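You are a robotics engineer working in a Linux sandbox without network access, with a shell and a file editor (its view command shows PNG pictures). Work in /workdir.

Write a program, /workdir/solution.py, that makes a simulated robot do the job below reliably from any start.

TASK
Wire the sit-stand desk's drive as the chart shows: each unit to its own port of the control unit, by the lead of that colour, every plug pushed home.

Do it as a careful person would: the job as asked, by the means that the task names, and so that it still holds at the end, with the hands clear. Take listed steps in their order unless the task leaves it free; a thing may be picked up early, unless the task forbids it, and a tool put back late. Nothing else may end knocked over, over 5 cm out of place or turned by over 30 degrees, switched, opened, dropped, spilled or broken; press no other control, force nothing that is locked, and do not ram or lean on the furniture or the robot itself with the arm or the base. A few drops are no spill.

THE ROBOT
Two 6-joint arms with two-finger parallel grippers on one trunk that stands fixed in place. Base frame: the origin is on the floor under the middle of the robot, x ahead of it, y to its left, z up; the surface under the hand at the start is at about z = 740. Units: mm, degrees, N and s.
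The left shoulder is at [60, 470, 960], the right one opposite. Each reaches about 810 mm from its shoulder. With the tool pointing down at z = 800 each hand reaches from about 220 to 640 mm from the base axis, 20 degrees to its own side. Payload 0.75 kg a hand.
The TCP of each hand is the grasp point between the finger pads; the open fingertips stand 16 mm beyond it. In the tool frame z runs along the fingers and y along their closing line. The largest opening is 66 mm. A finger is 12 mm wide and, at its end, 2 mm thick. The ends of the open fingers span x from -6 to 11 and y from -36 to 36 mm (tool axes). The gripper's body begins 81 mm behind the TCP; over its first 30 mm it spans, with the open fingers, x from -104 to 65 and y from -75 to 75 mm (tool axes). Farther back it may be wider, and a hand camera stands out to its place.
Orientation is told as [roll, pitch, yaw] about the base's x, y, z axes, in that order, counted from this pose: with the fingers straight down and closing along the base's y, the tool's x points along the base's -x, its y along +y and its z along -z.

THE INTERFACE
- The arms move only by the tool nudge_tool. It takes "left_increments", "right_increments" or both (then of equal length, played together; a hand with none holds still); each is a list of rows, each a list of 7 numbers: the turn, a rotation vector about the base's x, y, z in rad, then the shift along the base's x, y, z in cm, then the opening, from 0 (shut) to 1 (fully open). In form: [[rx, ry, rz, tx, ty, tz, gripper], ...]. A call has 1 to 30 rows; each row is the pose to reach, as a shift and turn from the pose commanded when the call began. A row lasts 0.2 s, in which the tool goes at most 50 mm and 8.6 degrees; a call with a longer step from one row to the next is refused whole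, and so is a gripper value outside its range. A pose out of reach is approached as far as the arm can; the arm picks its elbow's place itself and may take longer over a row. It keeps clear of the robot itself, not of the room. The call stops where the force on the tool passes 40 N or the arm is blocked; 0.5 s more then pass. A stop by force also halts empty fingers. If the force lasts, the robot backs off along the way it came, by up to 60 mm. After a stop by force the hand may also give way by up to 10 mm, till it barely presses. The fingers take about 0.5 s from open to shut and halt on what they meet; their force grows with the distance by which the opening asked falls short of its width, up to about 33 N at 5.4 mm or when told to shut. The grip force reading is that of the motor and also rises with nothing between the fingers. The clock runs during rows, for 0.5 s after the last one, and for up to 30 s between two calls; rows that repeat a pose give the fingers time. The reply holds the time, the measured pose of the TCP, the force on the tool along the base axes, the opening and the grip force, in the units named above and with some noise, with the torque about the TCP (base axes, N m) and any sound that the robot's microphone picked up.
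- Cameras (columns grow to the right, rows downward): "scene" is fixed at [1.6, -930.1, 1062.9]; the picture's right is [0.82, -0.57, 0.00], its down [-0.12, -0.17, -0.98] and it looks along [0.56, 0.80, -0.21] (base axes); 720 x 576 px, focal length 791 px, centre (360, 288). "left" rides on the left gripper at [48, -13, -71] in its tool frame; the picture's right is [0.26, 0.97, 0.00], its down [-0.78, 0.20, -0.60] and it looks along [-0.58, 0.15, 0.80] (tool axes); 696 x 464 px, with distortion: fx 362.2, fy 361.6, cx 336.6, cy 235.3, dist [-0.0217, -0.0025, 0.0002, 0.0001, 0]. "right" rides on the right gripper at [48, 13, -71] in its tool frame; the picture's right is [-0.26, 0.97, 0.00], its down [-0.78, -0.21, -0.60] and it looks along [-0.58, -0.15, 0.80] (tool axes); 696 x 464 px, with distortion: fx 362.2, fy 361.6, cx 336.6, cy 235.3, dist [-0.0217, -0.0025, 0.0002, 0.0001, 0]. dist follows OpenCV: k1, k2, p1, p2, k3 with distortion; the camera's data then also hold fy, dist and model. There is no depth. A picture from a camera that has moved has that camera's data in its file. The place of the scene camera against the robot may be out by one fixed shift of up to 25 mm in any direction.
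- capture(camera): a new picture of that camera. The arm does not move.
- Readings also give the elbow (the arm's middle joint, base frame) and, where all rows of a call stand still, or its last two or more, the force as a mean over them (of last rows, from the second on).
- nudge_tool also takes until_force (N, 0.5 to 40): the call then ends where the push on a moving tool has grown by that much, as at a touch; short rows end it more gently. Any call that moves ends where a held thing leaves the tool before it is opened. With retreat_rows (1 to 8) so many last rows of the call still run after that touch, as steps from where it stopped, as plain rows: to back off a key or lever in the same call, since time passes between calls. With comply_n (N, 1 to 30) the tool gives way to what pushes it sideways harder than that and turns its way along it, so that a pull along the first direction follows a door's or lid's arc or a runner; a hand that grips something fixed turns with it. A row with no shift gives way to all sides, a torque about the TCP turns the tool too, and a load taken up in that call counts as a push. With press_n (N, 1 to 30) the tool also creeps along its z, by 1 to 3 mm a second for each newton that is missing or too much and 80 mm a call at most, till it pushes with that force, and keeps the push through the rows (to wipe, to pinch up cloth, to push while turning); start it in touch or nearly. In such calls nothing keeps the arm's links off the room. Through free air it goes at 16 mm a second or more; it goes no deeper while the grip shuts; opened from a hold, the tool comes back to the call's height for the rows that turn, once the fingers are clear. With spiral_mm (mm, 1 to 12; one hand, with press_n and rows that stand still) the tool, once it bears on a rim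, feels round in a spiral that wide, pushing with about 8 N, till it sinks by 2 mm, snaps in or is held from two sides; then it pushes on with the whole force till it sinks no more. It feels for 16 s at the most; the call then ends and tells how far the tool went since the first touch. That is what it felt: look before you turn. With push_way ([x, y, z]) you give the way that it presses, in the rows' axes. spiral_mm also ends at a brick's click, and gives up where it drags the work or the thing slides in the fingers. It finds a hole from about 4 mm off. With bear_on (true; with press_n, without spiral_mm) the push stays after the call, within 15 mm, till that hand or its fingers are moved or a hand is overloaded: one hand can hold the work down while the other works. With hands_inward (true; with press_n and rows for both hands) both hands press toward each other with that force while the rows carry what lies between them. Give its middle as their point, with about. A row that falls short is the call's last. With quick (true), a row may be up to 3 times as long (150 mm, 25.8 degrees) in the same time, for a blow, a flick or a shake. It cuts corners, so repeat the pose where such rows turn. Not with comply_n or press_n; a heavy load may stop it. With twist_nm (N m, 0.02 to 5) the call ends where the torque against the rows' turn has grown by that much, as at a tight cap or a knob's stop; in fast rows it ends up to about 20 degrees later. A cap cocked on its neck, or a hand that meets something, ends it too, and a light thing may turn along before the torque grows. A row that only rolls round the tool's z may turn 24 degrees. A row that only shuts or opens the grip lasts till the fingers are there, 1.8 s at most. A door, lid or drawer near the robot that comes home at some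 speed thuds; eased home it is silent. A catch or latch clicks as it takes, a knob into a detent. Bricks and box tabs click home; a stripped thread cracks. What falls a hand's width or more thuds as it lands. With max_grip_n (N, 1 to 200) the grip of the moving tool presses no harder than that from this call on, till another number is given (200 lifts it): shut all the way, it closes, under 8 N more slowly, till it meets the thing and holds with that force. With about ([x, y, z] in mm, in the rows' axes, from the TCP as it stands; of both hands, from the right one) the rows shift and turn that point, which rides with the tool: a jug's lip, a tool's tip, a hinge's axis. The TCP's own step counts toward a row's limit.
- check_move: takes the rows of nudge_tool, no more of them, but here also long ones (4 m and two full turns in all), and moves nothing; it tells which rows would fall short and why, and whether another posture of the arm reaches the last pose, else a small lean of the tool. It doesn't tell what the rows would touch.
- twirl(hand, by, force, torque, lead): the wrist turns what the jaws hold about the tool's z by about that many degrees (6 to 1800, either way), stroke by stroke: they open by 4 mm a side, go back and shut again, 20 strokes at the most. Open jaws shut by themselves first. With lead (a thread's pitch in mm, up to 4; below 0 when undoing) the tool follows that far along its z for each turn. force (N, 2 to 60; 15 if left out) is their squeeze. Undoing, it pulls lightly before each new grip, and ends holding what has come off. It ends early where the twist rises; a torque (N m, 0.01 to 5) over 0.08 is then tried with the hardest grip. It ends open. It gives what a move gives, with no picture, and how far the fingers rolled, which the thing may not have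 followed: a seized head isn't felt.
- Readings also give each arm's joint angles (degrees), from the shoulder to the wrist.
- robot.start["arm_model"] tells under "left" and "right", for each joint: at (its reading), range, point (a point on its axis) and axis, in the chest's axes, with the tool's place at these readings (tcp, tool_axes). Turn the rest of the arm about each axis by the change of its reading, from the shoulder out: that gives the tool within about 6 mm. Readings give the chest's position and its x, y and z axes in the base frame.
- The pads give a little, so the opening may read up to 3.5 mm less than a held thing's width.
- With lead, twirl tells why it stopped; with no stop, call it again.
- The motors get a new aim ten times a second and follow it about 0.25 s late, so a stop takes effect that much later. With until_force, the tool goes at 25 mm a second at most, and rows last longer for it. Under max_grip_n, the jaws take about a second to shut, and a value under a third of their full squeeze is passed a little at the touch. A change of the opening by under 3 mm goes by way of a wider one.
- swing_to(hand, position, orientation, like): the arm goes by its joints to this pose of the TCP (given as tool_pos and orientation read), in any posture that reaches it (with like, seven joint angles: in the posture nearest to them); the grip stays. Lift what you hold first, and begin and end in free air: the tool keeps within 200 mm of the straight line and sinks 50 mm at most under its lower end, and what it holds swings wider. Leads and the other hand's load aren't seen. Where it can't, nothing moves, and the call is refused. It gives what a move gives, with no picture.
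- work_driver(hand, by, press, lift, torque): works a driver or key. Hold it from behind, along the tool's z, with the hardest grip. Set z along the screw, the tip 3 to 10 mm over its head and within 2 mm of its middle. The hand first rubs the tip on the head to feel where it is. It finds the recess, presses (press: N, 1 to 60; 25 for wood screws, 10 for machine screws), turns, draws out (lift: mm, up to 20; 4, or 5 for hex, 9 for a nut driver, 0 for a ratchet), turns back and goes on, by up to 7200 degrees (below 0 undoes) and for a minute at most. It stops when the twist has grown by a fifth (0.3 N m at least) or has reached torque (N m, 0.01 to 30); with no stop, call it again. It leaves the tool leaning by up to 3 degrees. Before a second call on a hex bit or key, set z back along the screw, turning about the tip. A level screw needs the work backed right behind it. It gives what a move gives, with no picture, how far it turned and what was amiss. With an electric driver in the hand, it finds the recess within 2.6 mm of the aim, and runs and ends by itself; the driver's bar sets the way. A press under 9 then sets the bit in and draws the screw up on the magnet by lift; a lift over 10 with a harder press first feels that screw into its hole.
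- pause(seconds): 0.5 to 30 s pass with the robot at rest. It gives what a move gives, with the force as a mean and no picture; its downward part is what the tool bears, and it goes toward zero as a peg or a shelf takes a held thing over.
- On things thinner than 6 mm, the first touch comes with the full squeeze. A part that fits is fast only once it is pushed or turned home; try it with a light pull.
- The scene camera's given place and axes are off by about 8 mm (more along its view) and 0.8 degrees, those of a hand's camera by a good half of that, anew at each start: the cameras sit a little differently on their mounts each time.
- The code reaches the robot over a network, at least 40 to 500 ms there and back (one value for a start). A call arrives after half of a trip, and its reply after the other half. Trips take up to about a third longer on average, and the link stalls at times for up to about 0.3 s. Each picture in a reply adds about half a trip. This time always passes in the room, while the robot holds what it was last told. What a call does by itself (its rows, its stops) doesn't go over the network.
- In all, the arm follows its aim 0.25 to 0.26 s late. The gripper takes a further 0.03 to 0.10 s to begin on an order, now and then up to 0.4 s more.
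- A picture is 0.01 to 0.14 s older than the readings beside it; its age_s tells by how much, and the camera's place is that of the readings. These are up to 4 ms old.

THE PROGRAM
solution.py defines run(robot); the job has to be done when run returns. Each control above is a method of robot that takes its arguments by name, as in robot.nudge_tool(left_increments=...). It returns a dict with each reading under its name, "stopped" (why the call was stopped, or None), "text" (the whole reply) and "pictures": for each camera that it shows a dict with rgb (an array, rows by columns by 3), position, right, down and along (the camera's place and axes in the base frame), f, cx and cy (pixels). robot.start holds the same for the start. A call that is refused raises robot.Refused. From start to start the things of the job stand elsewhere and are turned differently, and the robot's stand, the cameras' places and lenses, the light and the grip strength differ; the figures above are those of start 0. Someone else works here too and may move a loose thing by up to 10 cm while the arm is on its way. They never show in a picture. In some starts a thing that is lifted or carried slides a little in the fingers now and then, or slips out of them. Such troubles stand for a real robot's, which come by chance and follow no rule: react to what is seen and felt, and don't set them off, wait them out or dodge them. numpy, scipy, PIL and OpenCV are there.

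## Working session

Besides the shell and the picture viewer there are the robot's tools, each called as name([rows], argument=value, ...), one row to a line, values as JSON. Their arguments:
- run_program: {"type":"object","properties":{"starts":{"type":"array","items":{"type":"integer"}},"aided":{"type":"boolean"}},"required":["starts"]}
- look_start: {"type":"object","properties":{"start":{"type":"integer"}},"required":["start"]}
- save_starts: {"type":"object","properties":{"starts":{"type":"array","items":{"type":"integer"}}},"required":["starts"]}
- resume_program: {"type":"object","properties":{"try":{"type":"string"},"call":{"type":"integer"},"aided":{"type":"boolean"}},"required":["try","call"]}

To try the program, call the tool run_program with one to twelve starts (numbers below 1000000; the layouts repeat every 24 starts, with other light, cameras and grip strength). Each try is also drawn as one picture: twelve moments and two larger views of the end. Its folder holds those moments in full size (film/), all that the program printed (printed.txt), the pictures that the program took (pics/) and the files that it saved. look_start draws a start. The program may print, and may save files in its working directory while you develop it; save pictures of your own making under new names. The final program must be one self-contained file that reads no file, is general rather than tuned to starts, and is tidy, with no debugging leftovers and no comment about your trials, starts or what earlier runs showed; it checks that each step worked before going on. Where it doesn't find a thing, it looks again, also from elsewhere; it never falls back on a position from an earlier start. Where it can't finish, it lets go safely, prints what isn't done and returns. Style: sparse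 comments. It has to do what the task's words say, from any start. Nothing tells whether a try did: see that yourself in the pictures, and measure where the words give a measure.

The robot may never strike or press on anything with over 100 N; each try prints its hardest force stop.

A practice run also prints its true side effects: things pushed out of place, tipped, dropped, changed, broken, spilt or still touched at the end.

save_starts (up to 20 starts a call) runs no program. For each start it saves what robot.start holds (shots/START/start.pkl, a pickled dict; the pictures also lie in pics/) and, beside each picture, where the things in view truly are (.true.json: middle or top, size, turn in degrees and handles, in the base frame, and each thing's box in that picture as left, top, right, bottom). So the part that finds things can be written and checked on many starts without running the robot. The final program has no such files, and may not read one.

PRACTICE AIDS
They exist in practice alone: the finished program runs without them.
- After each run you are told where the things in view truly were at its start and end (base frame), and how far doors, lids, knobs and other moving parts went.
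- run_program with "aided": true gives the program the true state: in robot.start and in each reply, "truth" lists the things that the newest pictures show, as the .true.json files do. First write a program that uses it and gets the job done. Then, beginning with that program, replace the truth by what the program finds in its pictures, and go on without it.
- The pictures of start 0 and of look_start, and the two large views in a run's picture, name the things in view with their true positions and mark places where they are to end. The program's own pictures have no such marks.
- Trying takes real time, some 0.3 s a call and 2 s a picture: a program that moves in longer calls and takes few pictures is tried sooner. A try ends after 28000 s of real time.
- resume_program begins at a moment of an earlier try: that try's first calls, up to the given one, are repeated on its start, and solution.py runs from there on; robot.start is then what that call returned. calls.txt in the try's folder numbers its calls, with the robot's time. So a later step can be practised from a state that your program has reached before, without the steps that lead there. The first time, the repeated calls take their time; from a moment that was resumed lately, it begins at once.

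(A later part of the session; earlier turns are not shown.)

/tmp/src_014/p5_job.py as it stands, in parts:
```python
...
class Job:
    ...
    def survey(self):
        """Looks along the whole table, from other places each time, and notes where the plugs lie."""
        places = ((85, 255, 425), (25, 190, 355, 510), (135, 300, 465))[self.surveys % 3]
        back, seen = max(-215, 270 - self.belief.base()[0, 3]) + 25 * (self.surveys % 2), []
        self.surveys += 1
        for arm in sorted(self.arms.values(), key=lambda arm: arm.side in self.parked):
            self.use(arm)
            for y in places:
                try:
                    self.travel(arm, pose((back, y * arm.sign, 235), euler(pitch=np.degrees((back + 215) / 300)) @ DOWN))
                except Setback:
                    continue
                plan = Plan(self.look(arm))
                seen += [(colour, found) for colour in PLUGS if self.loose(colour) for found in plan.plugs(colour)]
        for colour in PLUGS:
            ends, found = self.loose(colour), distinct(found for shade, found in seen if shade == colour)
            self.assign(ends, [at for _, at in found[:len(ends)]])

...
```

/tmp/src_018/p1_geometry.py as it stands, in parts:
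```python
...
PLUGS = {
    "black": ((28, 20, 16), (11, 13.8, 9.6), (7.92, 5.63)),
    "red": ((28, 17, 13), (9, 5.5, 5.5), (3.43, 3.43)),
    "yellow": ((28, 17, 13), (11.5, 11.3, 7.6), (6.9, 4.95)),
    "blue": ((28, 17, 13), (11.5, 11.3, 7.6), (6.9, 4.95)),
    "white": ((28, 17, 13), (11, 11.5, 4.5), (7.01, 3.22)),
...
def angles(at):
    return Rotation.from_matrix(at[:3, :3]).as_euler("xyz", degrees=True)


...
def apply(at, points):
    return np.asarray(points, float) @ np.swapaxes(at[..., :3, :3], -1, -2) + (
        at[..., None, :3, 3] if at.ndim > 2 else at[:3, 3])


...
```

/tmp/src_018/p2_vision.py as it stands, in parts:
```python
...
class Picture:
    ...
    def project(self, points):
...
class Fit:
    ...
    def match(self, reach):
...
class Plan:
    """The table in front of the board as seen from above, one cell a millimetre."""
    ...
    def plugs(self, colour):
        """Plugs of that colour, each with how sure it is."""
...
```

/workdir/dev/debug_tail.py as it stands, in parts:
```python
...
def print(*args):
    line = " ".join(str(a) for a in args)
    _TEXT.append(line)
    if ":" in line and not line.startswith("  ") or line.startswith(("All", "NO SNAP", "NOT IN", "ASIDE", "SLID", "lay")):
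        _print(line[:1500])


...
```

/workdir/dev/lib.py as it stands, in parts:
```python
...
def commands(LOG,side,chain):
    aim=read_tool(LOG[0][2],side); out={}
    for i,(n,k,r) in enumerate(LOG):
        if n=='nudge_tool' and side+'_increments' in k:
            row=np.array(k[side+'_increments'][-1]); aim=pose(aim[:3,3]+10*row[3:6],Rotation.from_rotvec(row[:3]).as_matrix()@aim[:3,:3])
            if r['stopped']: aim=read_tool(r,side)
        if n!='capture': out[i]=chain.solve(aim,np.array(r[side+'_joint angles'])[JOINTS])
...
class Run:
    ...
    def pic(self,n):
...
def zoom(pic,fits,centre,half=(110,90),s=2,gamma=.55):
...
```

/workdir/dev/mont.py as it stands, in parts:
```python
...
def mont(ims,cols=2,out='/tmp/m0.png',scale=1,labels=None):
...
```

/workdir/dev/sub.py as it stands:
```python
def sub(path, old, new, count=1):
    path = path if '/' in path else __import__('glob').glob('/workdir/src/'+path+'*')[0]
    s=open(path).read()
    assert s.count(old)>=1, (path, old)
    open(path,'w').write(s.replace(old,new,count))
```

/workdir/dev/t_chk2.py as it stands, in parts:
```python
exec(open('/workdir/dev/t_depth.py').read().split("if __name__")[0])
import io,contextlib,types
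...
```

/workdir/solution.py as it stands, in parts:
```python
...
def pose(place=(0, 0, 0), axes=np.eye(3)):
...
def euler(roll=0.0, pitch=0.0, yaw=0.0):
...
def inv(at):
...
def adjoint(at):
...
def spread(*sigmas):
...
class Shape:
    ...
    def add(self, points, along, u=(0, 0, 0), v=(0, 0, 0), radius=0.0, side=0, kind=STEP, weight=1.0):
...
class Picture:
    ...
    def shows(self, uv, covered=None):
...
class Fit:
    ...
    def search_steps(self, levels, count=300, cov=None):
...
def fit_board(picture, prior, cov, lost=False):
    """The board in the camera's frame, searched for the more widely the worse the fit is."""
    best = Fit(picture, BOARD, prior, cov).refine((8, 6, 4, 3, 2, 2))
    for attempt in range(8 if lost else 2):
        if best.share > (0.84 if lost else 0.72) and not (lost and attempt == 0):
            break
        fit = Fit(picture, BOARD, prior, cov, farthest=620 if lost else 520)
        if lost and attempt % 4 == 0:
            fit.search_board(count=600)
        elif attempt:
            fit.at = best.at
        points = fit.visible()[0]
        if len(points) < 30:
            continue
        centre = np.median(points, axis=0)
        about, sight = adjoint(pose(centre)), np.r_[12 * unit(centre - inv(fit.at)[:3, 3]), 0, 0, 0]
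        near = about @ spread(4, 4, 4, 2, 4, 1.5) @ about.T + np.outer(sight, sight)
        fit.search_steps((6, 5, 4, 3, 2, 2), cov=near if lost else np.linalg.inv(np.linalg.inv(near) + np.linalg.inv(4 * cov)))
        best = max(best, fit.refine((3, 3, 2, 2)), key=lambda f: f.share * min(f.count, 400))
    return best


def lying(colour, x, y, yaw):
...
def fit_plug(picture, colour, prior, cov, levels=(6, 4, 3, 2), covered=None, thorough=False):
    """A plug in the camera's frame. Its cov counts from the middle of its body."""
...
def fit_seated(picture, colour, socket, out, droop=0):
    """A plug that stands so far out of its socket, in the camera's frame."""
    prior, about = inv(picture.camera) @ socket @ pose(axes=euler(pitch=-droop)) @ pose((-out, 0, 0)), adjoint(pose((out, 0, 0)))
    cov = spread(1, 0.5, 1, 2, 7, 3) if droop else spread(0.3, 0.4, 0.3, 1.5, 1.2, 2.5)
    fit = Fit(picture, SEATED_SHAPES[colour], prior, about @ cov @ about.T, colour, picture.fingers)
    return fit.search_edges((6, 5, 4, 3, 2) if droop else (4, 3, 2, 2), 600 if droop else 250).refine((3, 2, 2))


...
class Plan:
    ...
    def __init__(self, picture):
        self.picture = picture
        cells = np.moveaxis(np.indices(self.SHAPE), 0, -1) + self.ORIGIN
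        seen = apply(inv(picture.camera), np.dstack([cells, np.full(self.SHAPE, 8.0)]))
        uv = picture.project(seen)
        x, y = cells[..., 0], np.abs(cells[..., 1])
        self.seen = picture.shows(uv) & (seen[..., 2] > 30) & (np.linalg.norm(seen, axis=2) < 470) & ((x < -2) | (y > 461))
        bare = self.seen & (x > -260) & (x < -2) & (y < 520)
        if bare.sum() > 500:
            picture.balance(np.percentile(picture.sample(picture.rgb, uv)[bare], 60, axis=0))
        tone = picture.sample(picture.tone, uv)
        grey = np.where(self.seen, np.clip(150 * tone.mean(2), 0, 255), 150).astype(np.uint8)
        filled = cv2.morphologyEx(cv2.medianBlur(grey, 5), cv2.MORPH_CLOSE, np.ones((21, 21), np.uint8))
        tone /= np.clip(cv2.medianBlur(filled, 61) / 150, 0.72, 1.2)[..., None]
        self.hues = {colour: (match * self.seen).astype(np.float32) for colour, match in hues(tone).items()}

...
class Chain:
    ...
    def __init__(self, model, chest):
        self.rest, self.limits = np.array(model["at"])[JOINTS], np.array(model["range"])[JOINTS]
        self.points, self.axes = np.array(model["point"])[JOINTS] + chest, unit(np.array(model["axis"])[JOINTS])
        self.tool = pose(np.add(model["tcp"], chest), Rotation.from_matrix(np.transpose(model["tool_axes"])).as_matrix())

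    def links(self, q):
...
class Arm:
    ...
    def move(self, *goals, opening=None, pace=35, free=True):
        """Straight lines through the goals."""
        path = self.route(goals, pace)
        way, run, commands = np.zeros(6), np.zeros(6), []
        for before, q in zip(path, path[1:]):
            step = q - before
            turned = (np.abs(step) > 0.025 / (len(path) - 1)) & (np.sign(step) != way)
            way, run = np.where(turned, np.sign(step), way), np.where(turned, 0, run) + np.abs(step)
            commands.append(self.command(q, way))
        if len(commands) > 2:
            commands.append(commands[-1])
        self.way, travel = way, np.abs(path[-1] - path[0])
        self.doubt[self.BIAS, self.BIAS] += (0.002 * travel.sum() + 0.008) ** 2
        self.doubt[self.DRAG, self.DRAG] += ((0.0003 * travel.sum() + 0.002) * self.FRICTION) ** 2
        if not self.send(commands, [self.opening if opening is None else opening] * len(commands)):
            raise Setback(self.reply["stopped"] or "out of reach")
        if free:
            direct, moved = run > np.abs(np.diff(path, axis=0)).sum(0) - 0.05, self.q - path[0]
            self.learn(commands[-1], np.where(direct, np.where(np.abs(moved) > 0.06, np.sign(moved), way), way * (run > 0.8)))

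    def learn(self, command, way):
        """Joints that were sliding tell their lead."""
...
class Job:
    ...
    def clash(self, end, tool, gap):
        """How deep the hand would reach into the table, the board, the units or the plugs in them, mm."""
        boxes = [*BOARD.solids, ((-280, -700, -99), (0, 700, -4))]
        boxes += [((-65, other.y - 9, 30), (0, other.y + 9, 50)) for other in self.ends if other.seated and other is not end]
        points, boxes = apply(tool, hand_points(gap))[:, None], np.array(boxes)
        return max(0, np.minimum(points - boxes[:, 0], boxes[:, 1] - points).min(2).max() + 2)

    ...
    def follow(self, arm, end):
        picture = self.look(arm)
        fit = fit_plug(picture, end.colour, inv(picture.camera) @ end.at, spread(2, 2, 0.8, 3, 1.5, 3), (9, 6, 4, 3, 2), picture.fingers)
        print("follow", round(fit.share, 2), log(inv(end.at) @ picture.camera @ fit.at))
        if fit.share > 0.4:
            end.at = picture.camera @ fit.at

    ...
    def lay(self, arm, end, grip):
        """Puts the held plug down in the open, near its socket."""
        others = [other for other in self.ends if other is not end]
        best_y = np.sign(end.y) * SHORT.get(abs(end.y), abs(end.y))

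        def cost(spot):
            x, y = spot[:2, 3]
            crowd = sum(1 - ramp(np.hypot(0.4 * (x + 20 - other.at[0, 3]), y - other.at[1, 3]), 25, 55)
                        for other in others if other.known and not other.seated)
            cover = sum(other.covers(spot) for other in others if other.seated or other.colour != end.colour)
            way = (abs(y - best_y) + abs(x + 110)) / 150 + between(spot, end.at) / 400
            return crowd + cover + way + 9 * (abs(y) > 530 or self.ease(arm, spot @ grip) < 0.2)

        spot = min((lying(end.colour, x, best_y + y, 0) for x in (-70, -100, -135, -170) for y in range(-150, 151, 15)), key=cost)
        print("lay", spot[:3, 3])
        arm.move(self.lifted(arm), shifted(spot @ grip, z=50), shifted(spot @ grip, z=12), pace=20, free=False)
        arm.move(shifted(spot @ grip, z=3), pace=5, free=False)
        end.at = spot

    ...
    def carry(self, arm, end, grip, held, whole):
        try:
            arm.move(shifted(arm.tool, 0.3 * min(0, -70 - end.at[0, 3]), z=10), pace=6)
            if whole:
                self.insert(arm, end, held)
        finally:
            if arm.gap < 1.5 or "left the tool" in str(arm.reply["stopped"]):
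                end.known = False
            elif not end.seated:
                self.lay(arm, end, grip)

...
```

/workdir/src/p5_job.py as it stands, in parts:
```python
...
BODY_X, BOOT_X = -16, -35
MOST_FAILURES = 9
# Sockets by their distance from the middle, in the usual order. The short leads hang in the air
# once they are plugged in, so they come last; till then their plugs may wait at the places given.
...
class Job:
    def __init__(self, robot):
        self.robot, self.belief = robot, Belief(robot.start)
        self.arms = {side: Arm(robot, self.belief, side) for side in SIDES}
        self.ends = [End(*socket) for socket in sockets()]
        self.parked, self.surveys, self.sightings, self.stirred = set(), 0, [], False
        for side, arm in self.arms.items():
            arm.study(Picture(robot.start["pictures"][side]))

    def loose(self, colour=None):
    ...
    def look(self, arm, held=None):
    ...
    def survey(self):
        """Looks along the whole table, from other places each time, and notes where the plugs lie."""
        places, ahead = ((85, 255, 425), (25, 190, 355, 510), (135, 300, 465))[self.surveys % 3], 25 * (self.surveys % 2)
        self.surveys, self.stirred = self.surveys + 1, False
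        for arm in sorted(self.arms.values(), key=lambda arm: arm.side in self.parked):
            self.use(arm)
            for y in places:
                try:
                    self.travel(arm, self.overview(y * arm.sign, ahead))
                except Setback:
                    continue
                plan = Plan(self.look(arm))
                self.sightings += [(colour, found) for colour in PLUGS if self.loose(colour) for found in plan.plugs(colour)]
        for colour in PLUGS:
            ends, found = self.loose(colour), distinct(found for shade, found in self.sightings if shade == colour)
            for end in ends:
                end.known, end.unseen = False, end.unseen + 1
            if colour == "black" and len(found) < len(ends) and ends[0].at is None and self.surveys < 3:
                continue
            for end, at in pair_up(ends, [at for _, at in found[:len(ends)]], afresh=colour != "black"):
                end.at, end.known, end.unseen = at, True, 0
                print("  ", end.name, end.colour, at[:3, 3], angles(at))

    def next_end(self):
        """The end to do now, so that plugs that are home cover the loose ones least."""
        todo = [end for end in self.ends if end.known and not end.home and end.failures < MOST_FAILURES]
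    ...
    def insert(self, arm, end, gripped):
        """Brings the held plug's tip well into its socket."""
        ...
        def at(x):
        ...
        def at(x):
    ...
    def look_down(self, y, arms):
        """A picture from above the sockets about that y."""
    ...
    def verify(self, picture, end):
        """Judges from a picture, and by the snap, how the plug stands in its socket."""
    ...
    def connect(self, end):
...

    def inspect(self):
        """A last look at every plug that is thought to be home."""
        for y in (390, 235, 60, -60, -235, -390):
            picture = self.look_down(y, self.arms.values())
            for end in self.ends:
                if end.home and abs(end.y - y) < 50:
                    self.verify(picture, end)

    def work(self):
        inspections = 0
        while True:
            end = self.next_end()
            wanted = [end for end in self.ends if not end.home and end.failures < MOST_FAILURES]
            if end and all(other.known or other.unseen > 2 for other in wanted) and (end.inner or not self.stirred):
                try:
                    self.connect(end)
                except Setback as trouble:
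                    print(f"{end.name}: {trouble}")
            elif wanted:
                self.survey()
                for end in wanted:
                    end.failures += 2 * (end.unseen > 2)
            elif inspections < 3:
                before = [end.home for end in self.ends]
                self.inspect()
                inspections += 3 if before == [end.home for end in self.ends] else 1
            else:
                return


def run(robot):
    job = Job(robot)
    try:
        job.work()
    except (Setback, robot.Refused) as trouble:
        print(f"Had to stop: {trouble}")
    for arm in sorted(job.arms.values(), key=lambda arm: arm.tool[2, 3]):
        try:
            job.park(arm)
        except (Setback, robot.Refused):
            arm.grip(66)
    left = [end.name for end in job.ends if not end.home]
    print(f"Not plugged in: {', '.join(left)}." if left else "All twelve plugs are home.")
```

```bash
cd /workdir && python3 - <<'E'
import sys,re; sys.path.insert(0,'/workdir/dev')
from sub import sub
sub('p5','''MOST_FAILURES = 9
''','''MOST_FAILURES, MOST_STEPS = 9, 120
''')
sub('p5','''        self.parked, self.surveys, self.sightings, self.stirred = set(), 0, [], False
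''','''        self.parked, self.sightings, self.stirred = set(), [], False
        self.surveys = self.inspections = 0
''')
sub('p5','''        places, ahead = ((85, 255, 425), (25, 190, 355, 510), (135, 300, 465))[self.surveys % 3], 25 * (self.surveys % 2)
        self.surveys, self.stirred = self.surveys + 1, False
''','''        places = ((85, 255, 425), (25, 190, 355, 510), (135, 300, 465))[self.surveys % 3]
        ahead = 25 * (self.surveys % 2)
        self.surveys, self.stirred = self.surveys + 1, False
''')
sub('p5','''                plan = Plan(self.look(arm))
                self.sightings += [(colour, found) for colour in PLUGS if self.loose(colour) for found in plan.plugs(colour)]
''','''                plan = Plan(self.look(arm))
                for colour in PLUGS:
                    if self.belief.placed and self.loose(colour):
                        self.sightings += [(colour, found) for found in plan.plugs(colour)]
''')
sub('p5','''                end.known, end.unseen = False, end.unseen + 1
''','''                end.known, end.unseen = False, end.unseen + 1
''')
sub('p5','''                print("  ", end.name, end.colour, at[:3, 3], angles(at))
''','''                print("  ", end.name, end.colour, at[:3, 3], angles(at))
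        for end in self.loose():
            end.failures += 2 * (end.unseen > 2)
''')
old=open('/workdir/src/p5_job.py').read()
i=old.index('    def inspect(self):'); j=old.index('def run(robot):')
new='''    def inspect(self):
        """A last look at every plug that is thought to be home."""
        self.inspections += 1
        home = [end for end in self.ends if end.home]
        for y in (390, 235, 60, -60, -235, -390):
            near = [end for end in home if abs(end.y - y) < 50]
            picture = near and self.look_down(y, self.arms.values())
            for end in near:
                self.verify(picture, end)
        return all(end.home for end in home)

    def work(self):
        for _ in range(MOST_STEPS):
            end = self.next_end()
            wanted = [end for end in self.ends if not end.home and end.failures < MOST_FAILURES]
            ready = end and all(other.known or other.unseen > 2 for other in wanted) and (end.inner or not self.stirred)
            try:
                if ready:
                    self.connect(end)
                elif wanted:
                    self.survey()
                elif self.inspections > 2 or self.inspect():
                    return
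            except Setback as trouble:
                print(f"{end.name if ready else 'Looking round'}: {trouble}")


'''
s=old[:i]+new+old[j:]
s=s.replace('''    except (Setback, robot.Refused) as trouble:
        print(f"Had to stop''','''    except robot.Refused as trouble:
        print(f"Had to stop''')
s='\n'.join(l+'  #D' if re.match(r'\s+print\((?!f")',l) else l for l in s.split('\n'))
open('/workdir/src/p5_job.py','w').write(s)
E
grep -n "print" src/*.py | cut -c1-110; awk 'length>120{print FILENAME": "FNR": "length}' src/*.py
```

```text
src/p5_job.py:141:                print("  ", end.name, end.colour, at[:3, 3], angles(at))  #D
src/p5_job.py:205:                    print("found", round(moved, 1), at[:3, 3], angles(at))  #D
src/p5_job.py:212:        print("follow", round(fit.share, 2), log(inv(end.at) @ picture.camera @ fit.at))  #D
src/p5_job.py:233:        print("gap", arm.gap, "offset", offset)  #D
src/p5_job.py:255:        print("lay", spot[:3, 3])  #D
src/p5_job.py:287:        print("check", *[x for fit in (firm, slid) for x in (round(fit.share, 2), log(inv(to
src/p5_job.py:289:            print("SLID")  #D
src/p5_job.py:293:        print("nearer", round(-np.sign(nearer(firm)[2]) * np.linalg.norm(nearer(firm)), 1)) 
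src/p5_job.py:304:            print("push", force, off, arm.force)  #D
src/p5_job.py:330:                print(x, log(inv(end.socket) @ arm.tool @ held), arm.force)  #D
src/p5_job.py:335:            print("NOT IN")  #D
src/p5_job.py:360:            print("behind", log(inv(end.socket) @ arm.tool @ inv(behind(lean))), arm.force, 
src/p5_job.py:365:            print("NO SNAP")  #D
src/p5_job.py:387:        print("seat", end.name, end.snapped, ratings, round(best.share, 2), best.count, log(
src/p5_job.py:402:                print("====", end.name, end.colour, arm.side, round(-angles(grip[:3, :3] @ D
src/p5_job.py:448:                print("ASIDE", other.name)  #D
src/p5_job.py:479:                print(f"{end.name if ready else 'Looking round'}: {trouble}")
src/p5_job.py:487:        print(f"Had to stop: {trouble}")
src/p5_job.py:494:    print(f"Not plugged in: {', '.join(left)}." if left else "All twelve plugs are home.")
src/p2_vision.py: 268: 127
src/p2_vision.py: 286: 129
src/p2_vision.py: 315: 123
src/p3_model.py: 17: 121
src/p4_arm.py: 99: 126
src/p5_job.py: 168: 125
src/p5_job.py: 211: 137
src/p5_job.py: 254: 130
src/p5_job.py: 387: 140
src/p5_job.py: 402: 137
```

```bash
cd /workdir && python3 - <<'E'
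import sys,re; sys.path.insert(0,'/workdir/dev')
from sub import sub
sub('p5','''            if arm.gap < 1.5 or "left the tool" in str(arm.reply["stopped"]):
                end.known = False
''','''            lost = arm.gap < 1.5 or "left the tool" in str(arm.reply["stopped"])
            if lost and not end.seated:
                end.known = False
''')
sub('p2','''        fit.search_steps((6, 5, 4, 3, 2, 2), cov=near if lost else np.linalg.inv(np.linalg.inv(near) + np.linalg.inv(4 * cov)))
''','''        if not lost:
            near = np.linalg.inv(np.linalg.inv(near) + np.linalg.inv(4 * cov))
        fit.search_steps((6, 5, 4, 3, 2, 2), cov=near)
''')
sub('p2','''    prior, about = inv(picture.camera) @ socket @ pose(axes=euler(pitch=-droop)) @ pose((-out, 0, 0)), adjoint(pose((out, 0, 0)))
''','''    prior = inv(picture.camera) @ socket @ pose(axes=euler(pitch=-droop)) @ pose((-out, 0, 0))
    about = adjoint(pose((out, 0, 0)))
''')
sub('p2','''        self.seen = picture.shows(uv) & (seen[..., 2] > 30) & (np.linalg.norm(seen, axis=2) < 470) & ((x < -2) | (y > 461))
''','''        near = (seen[..., 2] > 30) & (np.linalg.norm(seen, axis=2) < 470)
        self.seen = picture.shows(uv) & near & ((x < -2) | (y > 461))
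''')
sub('p3','''        self.tool = pose(np.add(model["tcp"], chest), Rotation.from_matrix(np.transpose(model["tool_axes"])).as_matrix())
''','''        axes = Rotation.from_matrix(np.transpose(model["tool_axes"])).as_matrix()
        self.tool = pose(np.add(model["tcp"], chest), axes)
''')
sub('p4','''            self.learn(commands[-1], np.where(direct, np.where(np.abs(moved) > 0.06, np.sign(moved), way), way * (run > 0.8)))
''','''            sliding = np.where(np.abs(moved) > 0.06, np.sign(moved), way)
            self.learn(commands[-1], np.where(direct, sliding, way * (run > 0.8)))
''')
sub('p5','''        boxes += [((-65, other.y - 9, 30), (0, other.y + 9, 50)) for other in self.ends if other.seated and other is not end]
''','''        boxes += [((-65, other.y - 9, 30), (0, other.y + 9, 50))
                  for other in self.ends if other.seated and other is not end]
''')
sub('p5','''        fit = fit_plug(picture, end.colour, inv(picture.camera) @ end.at, spread(2, 2, 0.8, 3, 1.5, 3), (9, 6, 4, 3, 2), picture.fingers)
''','''        fit = fit_plug(picture, end.colour, inv(picture.camera) @ end.at, spread(2, 2, 0.8, 3, 1.5, 3),
                       (9, 6, 4, 3, 2), picture.fingers)
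''')
sub('p5','''        spot = min((lying(end.colour, x, best_y + y, 0) for x in (-70, -100, -135, -170) for y in range(-150, 151, 15)), key=cost)
''','''        spots = [lying(end.colour, x, best_y + y, 0) for x in (-70, -100, -135, -170) for y in range(-150, 151, 15)]
        spot = min(spots, key=cost)
''')
E
cat > build.sh <<'E'
#!/bin/sh
cd /workdir
if [ "$1" = final ]; then cat src/p*.py | grep -v '  #D$' > solution.py
else cat src/p*.py dev/debug_tail.py > solution.py; fi
python3 -m py_compile solution.py && wc -l solution.py
E
./build.sh final && grep -n "print\|#" solution.py | cut -c1-140; ./build.sh
```

```text
1443 solution.py
17:# name: middle y, half width, top z, depth, shade
28:# unit, colour of its lead, port of the control unit, y of that port
38:# colour: body (length, width, height), tip (length, width, height), half size of the socket's rim
253:# Outline of a finger in tool axes, y counted from its pad: back edge, end, front edge.
284:# How each colour stands out from the table, as weights on the square roots of red, green and blue.
967:# Sockets by their distance from the middle, in the usual order. The short leads hang in the air
968:# once they are plugged in, so they come last; till then their plugs may wait at the places given.
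1428:                print(f"{end.name if ready else 'Looking round'}: {trouble}")
1436:        print(f"Had to stop: {trouble}")
1443:    print(f"Not plugged in: {', '.join(left)}." if left else "All twelve plugs are home.")
1535 solution.py
```

run_program(starts=[24,25,27,28,29,32,33,34,35,36,38,40])

```text
start 24: the program ran to its end; ended at 857 s after 681 calls; force stops 0; side effects: none; picture: runs/019_start24/film.png
truly, at the start (base frame, mm): motor lead middle [350.0, 120.0, 743.0]; motor lead plug middle [467.0, 323.0, 748.0], turned -86.0 degrees; motor lead plug middle [487.0, -67.0, 748.0], turned -84.0 degrees; red lead middle [305.0, 84.0, 745.0]; red lead plug middle [407.0, 225.0, 747.0], turned -88.0 degrees; red lead plug middle [400.0, -41.0, 747.0], turned -80.0 degrees; yellow lead middle [404.0, 32.0, 743.0]; yellow lead plug middle [428.0, 140.0, 746.0], turned -63.0 degrees; yellow lead plug middle [507.0, -11.0, 746.0], turned -62.0 degrees; motor lead middle [455.0, -345.0, 742.0]; motor lead plug middle [499.0, -551.0, 748.0], turned -89.0 degrees; motor lead plug middle [497.0, -161.0, 748.0], turned -90.0 degrees; blue lead middle [306.0, -327.0, 743.0]; blue lead plug middle [435.0, -442.0, 746.0], turned -78.0 degrees; blue lead plug middle [376.0, -169.0, 746.0], turned -78.0 degrees; white lead middle [368.0, -419.0, 744.0]
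truly, at the end (base frame, mm): motor lead middle [388.0, 82.0, 754.0]; motor lead plug middle [521.0, 225.0, 783.0], turned -90.0 degrees; motor lead plug middle [521.0, -105.0, 782.0], turned -90.0 degrees; red lead middle [408.0, 19.0, 761.0]; red lead plug middle [521.0, 115.0, 782.0], turned -90.0 degrees; red lead plug middle [520.0, -66.0, 782.0], turned -88.0 degrees; yellow lead middle [451.0, -60.0, 775.0]; yellow lead plug middle [522.0, 25.0, 782.0], turned -90.0 degrees; yellow lead plug middle [522.0, -145.0, 782.0], turned -90.0 degrees; motor lead middle [460.0, -368.0, 755.0]; motor lead plug middle [521.0, -555.0, 783.0], turned -89.0 degrees; motor lead plug middle [520.0, -224.0, 782.0], turned -91.0 degrees; blue lead middle [409.0, -351.0, 759.0]; blue lead plug middle [522.0, -445.0, 782.0], turned -90.0 degrees; blue lead plug middle [522.0, -265.0, 782.0], turned -91.0 degrees; white lead middle [449.0, -272.0, 776.0]
NOT IN
SLID
All twelve plugs are home.

start 25: the program ran to its end; ended at 976 s after 725 calls; force stops 0; side effects: none; picture: runs/019_start25/film.png
truly, at the start (base frame, mm): motor lead middle [246.0, 188.0, 743.0]; motor lead plug middle [341.0, 400.0, 748.0], turned -81.0 degrees; motor lead plug middle [403.0, 15.0, 748.0], turned -81.0 degrees; red lead middle [239.0, 69.0, 744.0]; red lead plug middle [339.0, 209.0, 747.0], turned -91.0 degrees; red lead plug middle [339.0, -71.0, 746.0], turned -90.0 degrees; yellow lead middle [276.0, 203.0, 743.0]; yellow lead plug middle [366.0, 278.0, 746.0], turned -95.0 degrees; yellow lead plug middle [328.0, 102.0, 746.0], turned -104.0 degrees; motor lead middle [235.0, -330.0, 743.0]; motor lead plug middle [376.0, -519.0, 748.0], turned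 -87.0 degrees; motor lead plug middle [349.0, -130.0, 748.0], turned -86.0 degrees; blue lead middle [224.0, -298.0, 745.0]; blue lead plug middle [312.0, -447.0, 746.0], turned -96.0 degrees; blue lead plug middle [337.0, -168.0, 746.0], turned -95.0 degrees; white lead middle [280.0, -293.0, 743.0]
truly, at the end (base frame, mm): motor lead middle [281.0, 161.0, 754.0]; motor lead plug middle [421.0, 325.0, 783.0], turned -90.0 degrees; motor lead plug middle [421.0, -5.0, 782.0], turned -90.0 degrees; red lead middle [309.0, 122.0, 759.0]; red lead plug middle [420.0, 215.0, 782.0], turned -90.0 degrees; red lead plug middle [421.0, 35.0, 782.0], turned -89.0 degrees; yellow lead middle [350.0, 39.0, 777.0]; yellow lead plug middle [422.0, 125.0, 783.0], turned -90.0 degrees; yellow lead plug middle [422.0, -45.0, 782.0], turned -90.0 degrees; motor lead middle [282.0, -291.0, 754.0]; motor lead plug middle [421.0, -455.0, 783.0], turned -90.0 degrees; motor lead plug middle [421.0, -125.0, 782.0], turned -90.0 degrees; blue lead middle [308.0, -255.0, 760.0]; blue lead plug middle [422.0, -345.0, 782.0], turned -89.0 degrees; blue lead plug middle [422.0, -165.0, 782.0], turned -90.0 degrees; white lead middle [351.0, -170.0, 776.0]
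NOT IN
SLID
NOT IN
SLID
SLID
NOT IN
NOT IN
NOT IN
SLID
SLID
All twelve plugs are home.

start 27: the program ran to its end; ended at 1026 s after 671 calls; force stops 0; side effects: none; picture: runs/019_start27/film.png
truly, at the start (base frame, mm): motor lead middle [318.0, 68.0, 743.0]; motor lead plug middle [485.0, 233.0, 748.0], turned -102.0 degrees; motor lead plug middle [402.0, -148.0, 748.0], turned -105.0 degrees; red lead middle [321.0, 59.0, 745.0]; red lead plug middle [405.0, 197.0, 747.0], turned -93.0 degrees; red lead plug middle [433.0, -81.0, 746.0], turned -89.0 degrees; yellow lead middle [353.0, 18.0, 743.0]; yellow lead plug middle [391.0, 123.0, 746.0], turned -70.0 degrees; yellow lead plug middle [449.0, -37.0, 746.0], turned -70.0 degrees; motor lead middle [282.0, -380.0, 739.0]; motor lead plug middle [368.0, -597.0, 748.0], turned -102.0 degrees; motor lead plug middle [447.0, -215.0, 748.0], turned -102.0 degrees; blue lead middle [329.0, -371.0, 743.0]; blue lead plug middle [391.0, -532.0, 746.0], turned -105.0 degrees; blue lead plug middle [463.0, -261.0, 746.0], turned -105.0 degrees; white lead middle [372.0, -388.0, 743.0]
truly, at the end (base frame, mm): motor lead middle [382.0, 60.0, 754.0]; motor lead plug middle [521.0, 225.0, 783.0], turned -90.0 degrees; motor lead plug middle [521.0, -106.0, 782.0], turned -87.0 degrees; red lead middle [409.0, 22.0, 759.0]; red lead plug middle [520.0, 115.0, 782.0], turned -91.0 degrees; red lead plug middle [520.0, -66.0, 782.0], turned -87.0 degrees; yellow lead middle [451.0, -60.0, 776.0]; yellow lead plug middle [522.0, 25.0, 782.0], turned -90.0 degrees; yellow lead plug middle [522.0, -145.0, 782.0], turned -90.0 degrees; motor lead middle [381.0, -387.0, 754.0];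 motor lead plug middle [521.0, -555.0, 783.0], turned -90.0 degrees; motor lead plug middle [521.0, -225.0, 783.0], turned -90.0 degrees; blue lead middle [409.0, -352.0, 759.0]; blue lead plug middle [522.0, -445.0, 782.0], turned -90.0 degrees; blue lead plug middle [522.0, -265.0, 782.0], turned -91.0 degrees; white lead middle [450.0, -270.0, 776.0]
NOT IN
SLID
SLID
All twelve plugs are home.

start 28: the program ran to its end; ended at 941 s after 681 calls; force stops 0; side effects: none; picture: runs/019_start28/film.png
truly, at the start (base frame, mm): motor lead middle [235.0, 246.0, 739.0]; motor lead plug middle [383.0, 425.0, 748.0], turned -96.0 degrees; motor lead plug middle [341.0, 38.0, 748.0], turned -96.0 degrees; red lead middle [278.0, 220.0, 743.0]; red lead plug middle [381.0, 357.0, 746.0], turned -91.0 degrees; red lead plug middle [374.0, 77.0, 746.0], turned -91.0 degrees; yellow lead middle [363.0, 204.0, 743.0]; yellow lead plug middle [430.0, 294.0, 746.0], turned -86.0 degrees; yellow lead plug middle [441.0, 124.0, 746.0], turned -86.0 degrees; motor lead middle [301.0, -226.0, 743.0]; motor lead plug middle [404.0, -437.0, 748.0], turned -98.0 degrees; motor lead plug middle [456.0, -50.0, 748.0], turned -98.0 degrees; blue lead middle [302.0, -248.0, 743.0]; blue lead plug middle [393.0, -394.0, 746.0], turned -94.0 degrees; blue lead plug middle [412.0, -115.0, 746.0], turned -95.0 degrees; white lead middle [337.0, -246.0, 743.0]
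truly, at the end (base frame, mm): motor lead middle [331.0, 212.0, 754.0]; motor lead plug middle [471.0, 375.0, 783.0], turned -90.0 degrees; motor lead plug middle [471.0, 45.0, 781.0], turned -90.0 degrees; red lead middle [359.0, 170.0, 760.0]; red lead plug middle [470.0, 265.0, 783.0], turned -90.0 degrees; red lead plug middle [471.0, 85.0, 782.0], turned -89.0 degrees; yellow lead middle [400.0, 91.0, 776.0]; yellow lead plug middle [472.0, 175.0, 782.0], turned -90.0 degrees; yellow lead plug middle [472.0, 5.0, 782.0], turned -91.0 degrees; motor lead middle [331.0, -237.0, 754.0]; motor lead plug middle [471.0, -405.0, 783.0], turned -90.0 degrees; motor lead plug middle [471.0, -75.0, 782.0], turned -90.0 degrees; blue lead middle [359.0, -200.0, 760.0]; blue lead plug middle [471.0, -295.0, 783.0], turned -90.0 degrees; blue lead plug middle [472.0, -114.0, 782.0], turned -92.0 degrees; white lead middle [400.0, -120.0, 776.0]
ASIDE SENSE
lay [-100.   150.     5.3]
All twelve plugs are home.

start 29: the program ran to its end; ended at 1025 s after 739 calls; force stops 0; side effects: none; picture: runs/019_start29/film.png
truly, at the start (base frame, mm): motor lead middle [278.0, 194.0, 743.0]; motor lead plug middle [432.0, 373.0, 748.0], turned -96.0 degrees; motor lead plug middle [373.0, -12.0, 748.0], turned -95.0 degrees; red lead middle [230.0, 173.0, 740.0]; red lead plug middle [329.0, 309.0, 747.0], turned -90.0 degrees; red lead plug middle [332.0, 51.0, 747.0], turned -79.0 degrees; yellow lead middle [379.0, 114.0, 743.0]; yellow lead plug middle [455.0, 195.0, 746.0], turned -93.0 degrees; yellow lead plug middle [446.0, 25.0, 746.0], turned -93.0 degrees; motor lead middle [266.0, -291.0, 743.0]; motor lead plug middle [410.0,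 -479.0, 748.0], turned -86.0 degrees; motor lead plug middle [383.0, -90.0, 748.0], turned -87.0 degrees; blue lead middle [270.0, -238.0, 744.0]; blue lead plug middle [428.0, -310.0, 746.0], turned -60.0 degrees; blue lead plug middle [290.0, -66.0, 746.0], turned -61.0 degrees; white lead middle [285.0, -294.0, 745.0]
truly, at the end (base frame, mm): motor lead middle [335.0, 180.0, 755.0]; motor lead plug middle [470.0, 325.0, 783.0], turned -90.0 degrees; motor lead plug middle [471.0, -5.0, 783.0], turned -90.0 degrees; red lead middle [359.0, 117.0, 762.0]; red lead plug middle [470.0, 215.0, 783.0], turned -90.0 degrees; red lead plug middle [470.0, 34.0, 782.0], turned -87.0 degrees; yellow lead middle [400.0, 39.0, 776.0]; yellow lead plug middle [472.0, 125.0, 783.0], turned -89.0 degrees; yellow lead plug middle [472.0, -45.0, 782.0], turned -90.0 degrees; motor lead middle [331.0, -287.0, 754.0]; motor lead plug middle [470.0, -455.0, 783.0], turned -90.0 degrees; motor lead plug middle [471.0, -125.0, 782.0], turned -91.0 degrees; blue lead middle [358.0, -253.0, 759.0]; blue lead plug middle [472.0, -345.0, 782.0], turned -90.0 degrees; blue lead plug middle [472.0, -165.0, 782.0], turned -91.0 degrees; white lead middle [400.0, -163.0, 774.0]
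ASIDE SENSE
lay [-100.   150.     5.3]
DC: the fingers missed it
ASIDE charge pad
lay [-135.  -245.     5.3]
All twelve plugs are home.

start 32: the program ran to its end; ended at 1089 s after 731 calls; force stops 0; side effects: none; picture: runs/019_start32/film.png
truly, at the start (base frame, mm): motor lead middle [269.0, 85.0, 724.0]; motor lead plug middle [415.0, 264.0, 748.0], turned -92.0 degrees; motor lead plug middle [373.0, -122.0, 749.0], turned -98.0 degrees; red lead middle [371.0, 104.0, 743.0]; red lead plug middle [502.0, 216.0, 746.0], turned -104.0 degrees; red lead plug middle [434.0, -56.0, 746.0], turned -104.0 degrees; yellow lead middle [401.0, 79.0, 743.0]; yellow lead plug middle [475.0, 162.0, 746.0], turned -92.0 degrees; yellow lead plug middle [469.0, -8.0, 746.0], turned -92.0 degrees; motor lead middle [241.0, -385.0, 708.0]; motor lead plug middle [382.0, -562.0, 750.0], turned -87.0 degrees; motor lead plug middle [334.0, -179.0, 750.0], turned -82.0 degrees; blue lead middle [331.0, -416.0, 743.0]; blue lead plug middle [451.0, -540.0, 746.0], turned -82.0 degrees; blue lead plug middle [412.0, -263.0, 746.0], turned -82.0 degrees; white lead middle [408.0, -357.0, 743.0]
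truly, at the end (base frame, mm): motor lead middle [380.0, 60.0, 755.0]; motor lead plug middle [520.0, 225.0, 783.0], turned -90.0 degrees; motor lead plug middle [521.0, -105.0, 782.0], turned -90.0 degrees; red lead middle [409.0, 20.0, 760.0]; red lead plug middle [520.0, 115.0, 783.0], turned -90.0 degrees; red lead plug middle [521.0, -65.0, 782.0], turned -89.0 degrees; yellow lead middle [450.0, -60.0, 777.0]; yellow lead plug middle [522.0, 25.0, 783.0], turned -90.0 degrees; yellow lead plug middle [522.0, -145.0, 782.0], turned -90.0 degrees; motor lead middle [381.0, -387.0, 755.0]; motor lead plug middle [521.0, -555.0, 783.0], turned -90.0 degrees; motor lead plug middle [521.0, -225.0, 783.0], turned -90.0 degrees; blue lead middle [411.0, -345.0, 760.0]; blue lead plug middle [522.0, -445.0, 783.0], turned -90.0 degrees; blue lead plug middle [522.0, -264.0, 782.0], turned -93.0 degrees; white lead middle [450.0, -270.0, 777.0]
ASIDE USB
lay [-100.  -150.     5.3]
SLID
All twelve plugs are home.

start 33: the program ran to its end; ended at 948 s after 685 calls; force stops 0; side effects: none; picture: runs/019_start33/film.png
truly, at the start (base frame, mm): motor lead middle [258.0, 165.0, 743.0]; motor lead plug middle [376.0, 367.0, 748.0], turned -87.0 degrees; motor lead plug middle [396.0, -23.0, 748.0], turned -87.0 degrees; red lead middle [343.0, 170.0, 743.0]; red lead plug middle [443.0, 309.0, 746.0], turned -90.0 degrees; red lead plug middle [442.0, 29.0, 746.0], turned -90.0 degrees; yellow lead middle [359.0, 160.0, 743.0]; yellow lead plug middle [434.0, 242.0, 746.0], turned -92.0 degrees; yellow lead plug middle [427.0, 72.0, 746.0], turned -92.0 degrees; motor lead middle [356.0, -358.0, 743.0]; motor lead plug middle [512.0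, -537.0, 748.0], turned -81.0 degrees; motor lead plug middle [447.0, -153.0, 748.0], turned -83.0 degrees; blue lead middle [322.0, -197.0, 745.0]; blue lead plug middle [431.0, -339.0, 747.0], turned -94.0 degrees; blue lead plug middle [422.0, -65.0, 746.0], turned -93.0 degrees; white lead middle [355.0, -309.0, 744.0]
truly, at the end (base frame, mm): motor lead middle [331.0, 160.0, 755.0]; motor lead plug middle [471.0, 325.0, 783.0], turned -89.0 degrees; motor lead plug middle [471.0, -5.0, 783.0], turned -90.0 degrees; red lead middle [359.0, 123.0, 759.0]; red lead plug middle [471.0, 215.0, 782.0], turned -90.0 degrees; red lead plug middle [470.0, 34.0, 782.0], turned -88.0 degrees; yellow lead middle [400.0, 41.0, 776.0]; yellow lead plug middle [472.0, 125.0, 782.0], turned -90.0 degrees; yellow lead plug middle [472.0, -44.0, 782.0], turned -92.0 degrees; motor lead middle [332.0, -287.0, 754.0]; motor lead plug middle [471.0, -455.0, 783.0], turned -90.0 degrees; motor lead plug middle [471.0, -125.0, 782.0], turned -89.0 degrees; blue lead middle [358.0, -254.0, 758.0]; blue lead plug middle [471.0, -345.0, 782.0], turned -90.0 degrees; blue lead plug middle [471.0, -165.0, 782.0], turned -91.0 degrees; white lead middle [400.0, -170.0, 775.0]
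NOT IN
SLID
SLID
lay [-100.  -315.     6.8]
All twelve plugs are home.

start 34: the program ran to its end; ended at 1041 s after 802 calls; force stops 0; side effects: none; picture: runs/019_start34/film.png
truly, at the start (base frame, mm): motor lead middle [280.0, 204.0, 743.0]; motor lead plug middle [451.0, 370.0, 748.0], turned -101.0 degrees; motor lead plug middle [371.0, -11.0, 748.0], turned -104.0 degrees; red lead middle [261.0, 77.0, 742.0]; red lead plug middle [376.0, 204.0, 747.0], turned -99.0 degrees; red lead plug middle [341.0, -74.0, 746.0], turned -97.0 degrees; yellow lead middle [382.0, 132.0, 743.0]; yellow lead plug middle [453.0, 230.0, 746.0], turned -90.0 degrees; yellow lead plug middle [453.0, 60.0, 746.0], turned -90.0 degrees; motor lead middle [302.0, -312.0, 743.0]; motor lead plug middle [443.0, -497.0, 748.0], turned -89.0 degrees; motor lead plug middle [416.0, -109.0, 748.0], turned -82.0 degrees; blue lead middle [337.0, -287.0, 743.0]; blue lead plug middle [432.0, -431.0, 746.0], turned -92.0 degrees; blue lead plug middle [444.0, -152.0, 746.0], turned -93.0 degrees; white lead middle [277.0, -294.0, 747.0]
truly, at the end (base frame, mm): motor lead middle [340.0, 174.0, 755.0]; motor lead plug middle [471.0, 325.0, 783.0], turned -90.0 degrees; motor lead plug middle [471.0, -5.0, 783.0], turned -90.0 degrees; red lead middle [360.0, 114.0, 759.0]; red lead plug middle [471.0, 215.0, 782.0], turned -90.0 degrees; red lead plug middle [471.0, 35.0, 782.0], turned -89.0 degrees; yellow lead middle [401.0, 27.0, 774.0]; yellow lead plug middle [472.0, 125.0, 782.0], turned -90.0 degrees; yellow lead plug middle [473.0, -45.0, 782.0], turned -90.0 degrees; motor lead middle [332.0, -292.0, 754.0]; motor lead plug middle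 [470.0, -455.0, 783.0], turned -90.0 degrees; motor lead plug middle [471.0, -125.0, 782.0], turned -90.0 degrees; blue lead middle [358.0, -257.0, 760.0]; blue lead plug middle [472.0, -345.0, 783.0], turned -90.0 degrees; blue lead plug middle [471.0, -165.0, 782.0], turned -90.0 degrees; white lead middle [399.0, -169.0, 779.0]
ASIDE SENSE
lay [-100.   150.     5.3]
lay [-100.    60.     6.8]
NOT IN
SLID
NOT IN
SLID
NOT IN
All twelve plugs are home.

start 35: the program ran to its end; ended at 824 s after 616 calls; force stops 0; side effects: none; picture: runs/019_start35/film.png
truly, at the start (base frame, mm): motor lead middle [311.0, 165.0, 743.0]; motor lead plug middle [423.0, 369.0, 748.0], turned -85.0 degrees; motor lead plug middle [454.0, -19.0, 748.0], turned -85.0 degrees; red lead middle [334.0, 181.0, 744.0]; red lead plug middle [422.0, 327.0, 746.0], turned -86.0 degrees; red lead plug middle [443.0, 48.0, 746.0], turned -86.0 degrees; yellow lead middle [327.0, 188.0, 744.0]; yellow lead plug middle [437.0, 236.0, 746.0], turned -111.0 degrees; yellow lead plug middle [340.0, 73.0, 748.0], turned -126.0 degrees; motor lead middle [262.0, -276.0, 743.0]; motor lead plug middle [353.0, -487.0, 748.0], turned -100.0 degrees; motor lead plug middle [417.0, -103.0, 748.0], turned -99.0 degrees; blue lead middle [231.0, -294.0, 744.0]; blue lead plug middle [350.0, -441.0, 746.0], turned -97.0 degrees; blue lead plug middle [313.0, -157.0, 747.0], turned -92.0 degrees; white lead middle [350.0, -247.0, 743.0]
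truly, at the end (base frame, mm): motor lead middle [332.0, 163.0, 753.0]; motor lead plug middle [471.0, 325.0, 782.0], turned -90.0 degrees; motor lead plug middle [471.0, -5.0, 783.0], turned -89.0 degrees; red lead middle [358.0, 125.0, 761.0]; red lead plug middle [470.0, 215.0, 782.0], turned -90.0 degrees; red lead plug middle [470.0, 35.0, 782.0], turned -90.0 degrees; yellow lead middle [400.0, 41.0, 774.0]; yellow lead plug middle [471.0, 125.0, 782.0], turned -90.0 degrees; yellow lead plug middle [472.0, -44.0, 783.0], turned -92.0 degrees; motor lead middle [331.0, -286.0, 753.0]; motor lead plug middle [470.0, -455.0, 782.0], turned -90.0 degrees; motor lead plug middle [471.0, -125.0, 782.0], turned -91.0 degrees; blue lead middle [358.0, -252.0, 759.0]; blue lead plug middle [472.0, -345.0, 782.0], turned -90.0 degrees; blue lead plug middle [472.0, -165.0, 782.0], turned -90.0 degrees; white lead middle [401.0, -184.0, 777.0]
ASIDE SENSE
DC: it isn't where it was
ASIDE USB
lay [-100.  -150.     5.3]
SLID
All twelve plugs are home.

start 36: the program ran to its end; ended at 957 s after 717 calls; force stops 1, the hardest at 40 N; side effects: none; picture: runs/019_start36/film.png
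truly, at the start (base frame, mm): motor lead middle [309.0, 264.0, 743.0]; motor lead plug middle [423.0, 467.0, 748.0], turned -86.0 degrees; motor lead plug middle [449.0, 78.0, 748.0], turned -86.0 degrees; red lead middle [371.0, 257.0, 743.0]; red lead plug middle [447.0, 411.0, 746.0], turned -81.0 degrees; red lead plug middle [491.0, 134.0, 746.0], turned -81.0 degrees; yellow lead middle [400.0, 311.0, 743.0]; yellow lead plug middle [502.0, 355.0, 746.0], turned -117.0 degrees; yellow lead plug middle [425.0, 203.0, 746.0], turned -117.0 degrees; motor lead middle [291.0, -191.0, 742.0]; motor lead plug middle [370.0, -410.0, 748.0], turned -103.0 degrees; motor lead plug middle [461.0, -31.0, 748.0], turned -103.0 degrees; blue lead middle [322.0, -206.0, 743.0]; blue lead plug middle [407.0, -357.0, 746.0], turned -96.0 degrees; blue lead plug middle [438.0, -78.0, 746.0], turned -96.0 degrees; white lead middle [365.0, -206.0, 743.0]
truly, at the end (base frame, mm): motor lead middle [381.0, 260.0, 754.0]; motor lead plug middle [521.0, 425.0, 783.0], turned -90.0 degrees; motor lead plug middle [521.0, 95.0, 782.0], turned -90.0 degrees; red lead middle [409.0, 223.0, 759.0]; red lead plug middle [521.0, 315.0, 783.0], turned -90.0 degrees; red lead plug middle [520.0, 135.0, 782.0], turned -90.0 degrees; yellow lead middle [450.0, 140.0, 776.0]; yellow lead plug middle [521.0, 225.0, 783.0], turned -90.0 degrees; yellow lead plug middle [522.0, 55.0, 782.0], turned -90.0 degrees; motor lead middle [381.0, -187.0, 753.0]; motor lead plug middle [521.0, -355.0, 782.0], turned -90.0 degrees; motor lead plug middle [521.0, -25.0, 782.0], turned -91.0 degrees; blue lead middle [408.0, -153.0, 760.0]; blue lead plug middle [522.0, -245.0, 783.0], turned -90.0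 degrees; blue lead plug middle [522.0, -65.0, 782.0], turned -90.0 degrees; white lead middle [450.0, -69.0, 778.0]
NOT IN
SLID
SLID
All twelve plugs are home.

start 38: the program ran to its end; ended at 928 s after 629 calls; force stops 0; side effects: none; picture: runs/019_start38/film.png
truly, at the start (base frame, mm): motor lead middle [319.0, 67.0, 743.0]; motor lead plug middle [494.0, 227.0, 748.0], turned -100.0 degrees; motor lead plug middle [401.0, -152.0, 748.0], turned -104.0 degrees; red lead middle [369.0, 45.0, 743.0]; red lead plug middle [418.0, 204.0, 746.0], turned -74.0 degrees; red lead plug middle [510.0, -55.0, 746.0], turned -71.0 degrees; yellow lead middle [363.0, 88.0, 745.0]; yellow lead plug middle [460.0, 122.0, 746.0], turned -126.0 degrees; yellow lead plug middle [395.0, -16.0, 747.0], turned -114.0 degrees; motor lead middle [351.0, -442.0, 743.0]; motor lead plug middle [460.0, -648.0, 748.0], turned -96.0 degrees; motor lead plug middle [497.0, -260.0, 748.0], turned -94.0 degrees; blue lead middle [295.0, -396.0, 745.0]; blue lead plug middle [388.0, -540.0, 747.0], turned -94.0 degrees; blue lead plug middle [406.0, -268.0, 747.0], turned -96.0 degrees; white lead middle [350.0, -393.0, 745.0]
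truly, at the end (base frame, mm): motor lead middle [381.0, 61.0, 755.0]; motor lead plug middle [521.0, 225.0, 783.0], turned -90.0 degrees; motor lead plug middle [521.0, -105.0, 782.0], turned -90.0 degrees; red lead middle [409.0, 22.0, 760.0]; red lead plug middle [520.0, 115.0, 783.0], turned -89.0 degrees; red lead plug middle [520.0, -65.0, 782.0], turned -89.0 degrees; yellow lead middle [451.0, -60.0, 775.0]; yellow lead plug middle [523.0, 25.0, 782.0], turned -90.0 degrees; yellow lead plug middle [522.0, -145.0, 782.0], turned -90.0 degrees; motor lead middle [426.0, -405.0, 763.0]; motor lead plug middle [521.0, -555.0, 783.0], turned -89.0 degrees; motor lead plug middle [520.0, -225.0, 783.0], turned -91.0 degrees; blue lead middle [409.0, -354.0, 760.0]; blue lead plug middle [522.0, -445.0, 783.0], turned -90.0 degrees; blue lead plug middle [522.0, -264.0, 782.0], turned -91.0 degrees; white lead middle [450.0, -271.0, 776.0]
SLID
SLID
All twelve plugs are home.

start 40: the program ran to its end; ended at 1140 s after 645 calls; force stops 0; side effects: none; picture: runs/019_start40/film.png
truly, at the start (base frame, mm): motor lead middle [354.0, 122.0, 743.0]; motor lead plug middle [453.0, 266.0, 748.0], turned -93.0 degrees; motor lead plug middle [432.0, -124.0, 748.0], turned -93.0 degrees; red lead middle [220.0, 30.0, 739.0]; red lead plug middle [299.0, 182.0, 746.0], turned -82.0 degrees; red lead plug middle [337.0, -96.0, 747.0], turned -82.0 degrees; yellow lead middle [311.0, 111.0, 743.0]; yellow lead plug middle [411.0, 160.0, 746.0], turned -113.0 degrees; yellow lead plug middle [343.0, 4.0, 746.0], turned -113.0 degrees; motor lead middle [276.0, -384.0, 743.0]; motor lead plug middle [357.0, -603.0, 748.0], turned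 -108.0 degrees; motor lead plug middle [442.0, -224.0, 748.0], turned -105.0 degrees; blue lead middle [252.0, -325.0, 745.0]; blue lead plug middle [391.0, -429.0, 747.0], turned -73.0 degrees; blue lead plug middle [307.0, -163.0, 746.0], turned -72.0 degrees; white lead middle [352.0, -421.0, 743.0]
truly, at the end (base frame, mm): motor lead middle [383.0, 118.0, 755.0]; motor lead plug middle [471.0, 225.0, 783.0], turned -90.0 degrees; motor lead plug middle [471.0, -105.0, 782.0], turned -89.0 degrees; red lead middle [359.0, 26.0, 760.0]; red lead plug middle [471.0, 115.0, 782.0], turned -90.0 degrees; red lead plug middle [470.0, -65.0, 782.0], turned -89.0 degrees; yellow lead middle [401.0, -60.0, 776.0]; yellow lead plug middle [472.0, 25.0, 782.0], turned -90.0 degrees; yellow lead plug middle [472.0, -145.0, 782.0], turned -90.0 degrees; motor lead middle [330.0, -386.0, 754.0]; motor lead plug middle [471.0, -555.0, 782.0], turned -90.0 degrees; motor lead plug middle [471.0, -225.0, 783.0], turned -91.0 degrees; blue lead middle [359.0, -353.0, 760.0]; blue lead plug middle [472.0, -445.0, 783.0], turned -89.0 degrees; blue lead plug middle [472.0, -265.0, 782.0], turned -91.0 degrees; white lead middle [400.0, -270.0, 776.0]
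All twelve plugs are home.
```

```bash
cd /workdir && cat > dev/t_white.py <<'E'
exec(open('/workdir/dev/lib.py').read())
import re
ims=[];labs=[]
for d in sorted(glob.glob('/workdir/runs/'+sys.argv[1])):
    name=os.path.basename(d); r=Run(name); L=open(d+'/debug.txt').read().split('\n')
    last={};pic=None;snaps={};cur=None
    for l in L:
        if l.startswith('   [pic'): pic=int(l.split()[1][:-1])
        if l.startswith('===='): cur=re.match(r'==== (.*) (\w+) (left|right) (\d+)',l)[1]
        if 'heard' in l: snaps[cur]=snaps.get(cur,[])+[l.split('heard: ')[1].strip("']")]
        if l.startswith('seat'): m=re.match(r'seat (.*) (True|False) \[(.*?)\]',l); last[m[1]]=(pic,m[2],np.array(m[3].split(),float))
    odd={k:snaps.get(k) for k in last if snaps.get(k)!=['snap']}
    print(name,'not one snap:',odd,'least margin %.2f'%min(v[2][0]-v[2][1:].max() for v in last.values()))
    for k,y in (('USB',-20),('charge pad',-190)):
        p,_=r.pic(last[k][0]); uv=p.project(apply(inv(p.camera),[(-5,y,42)]))[0]
        ims.append(zoom(p,[],uv,(55,55),2,.8)); labs.append(name[9:]+' '+k)
mont(ims,6,scale=1,labels=labs)
E
python3 dev/t_white.py '019_*'
```

```text
019_start24 not one snap: {} least margin 0.04
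019_start25 not one snap: {} least margin 0.11
019_start27 not one snap: {} least margin 0.03
019_start28 not one snap: {} least margin 0.07
019_start29 not one snap: {} least margin 0.05
019_start32 not one snap: {} least margin 0.06
019_start33 not one snap: {} least margin 0.04
019_start34 not one snap: {} least margin 0.06
019_start35 not one snap: {} least margin 0.01
019_start36 not one snap: {} least margin 0.07
019_start38 not one snap: {} least margin 0.06
019_start40 not one snap: {} least margin 0.06
```

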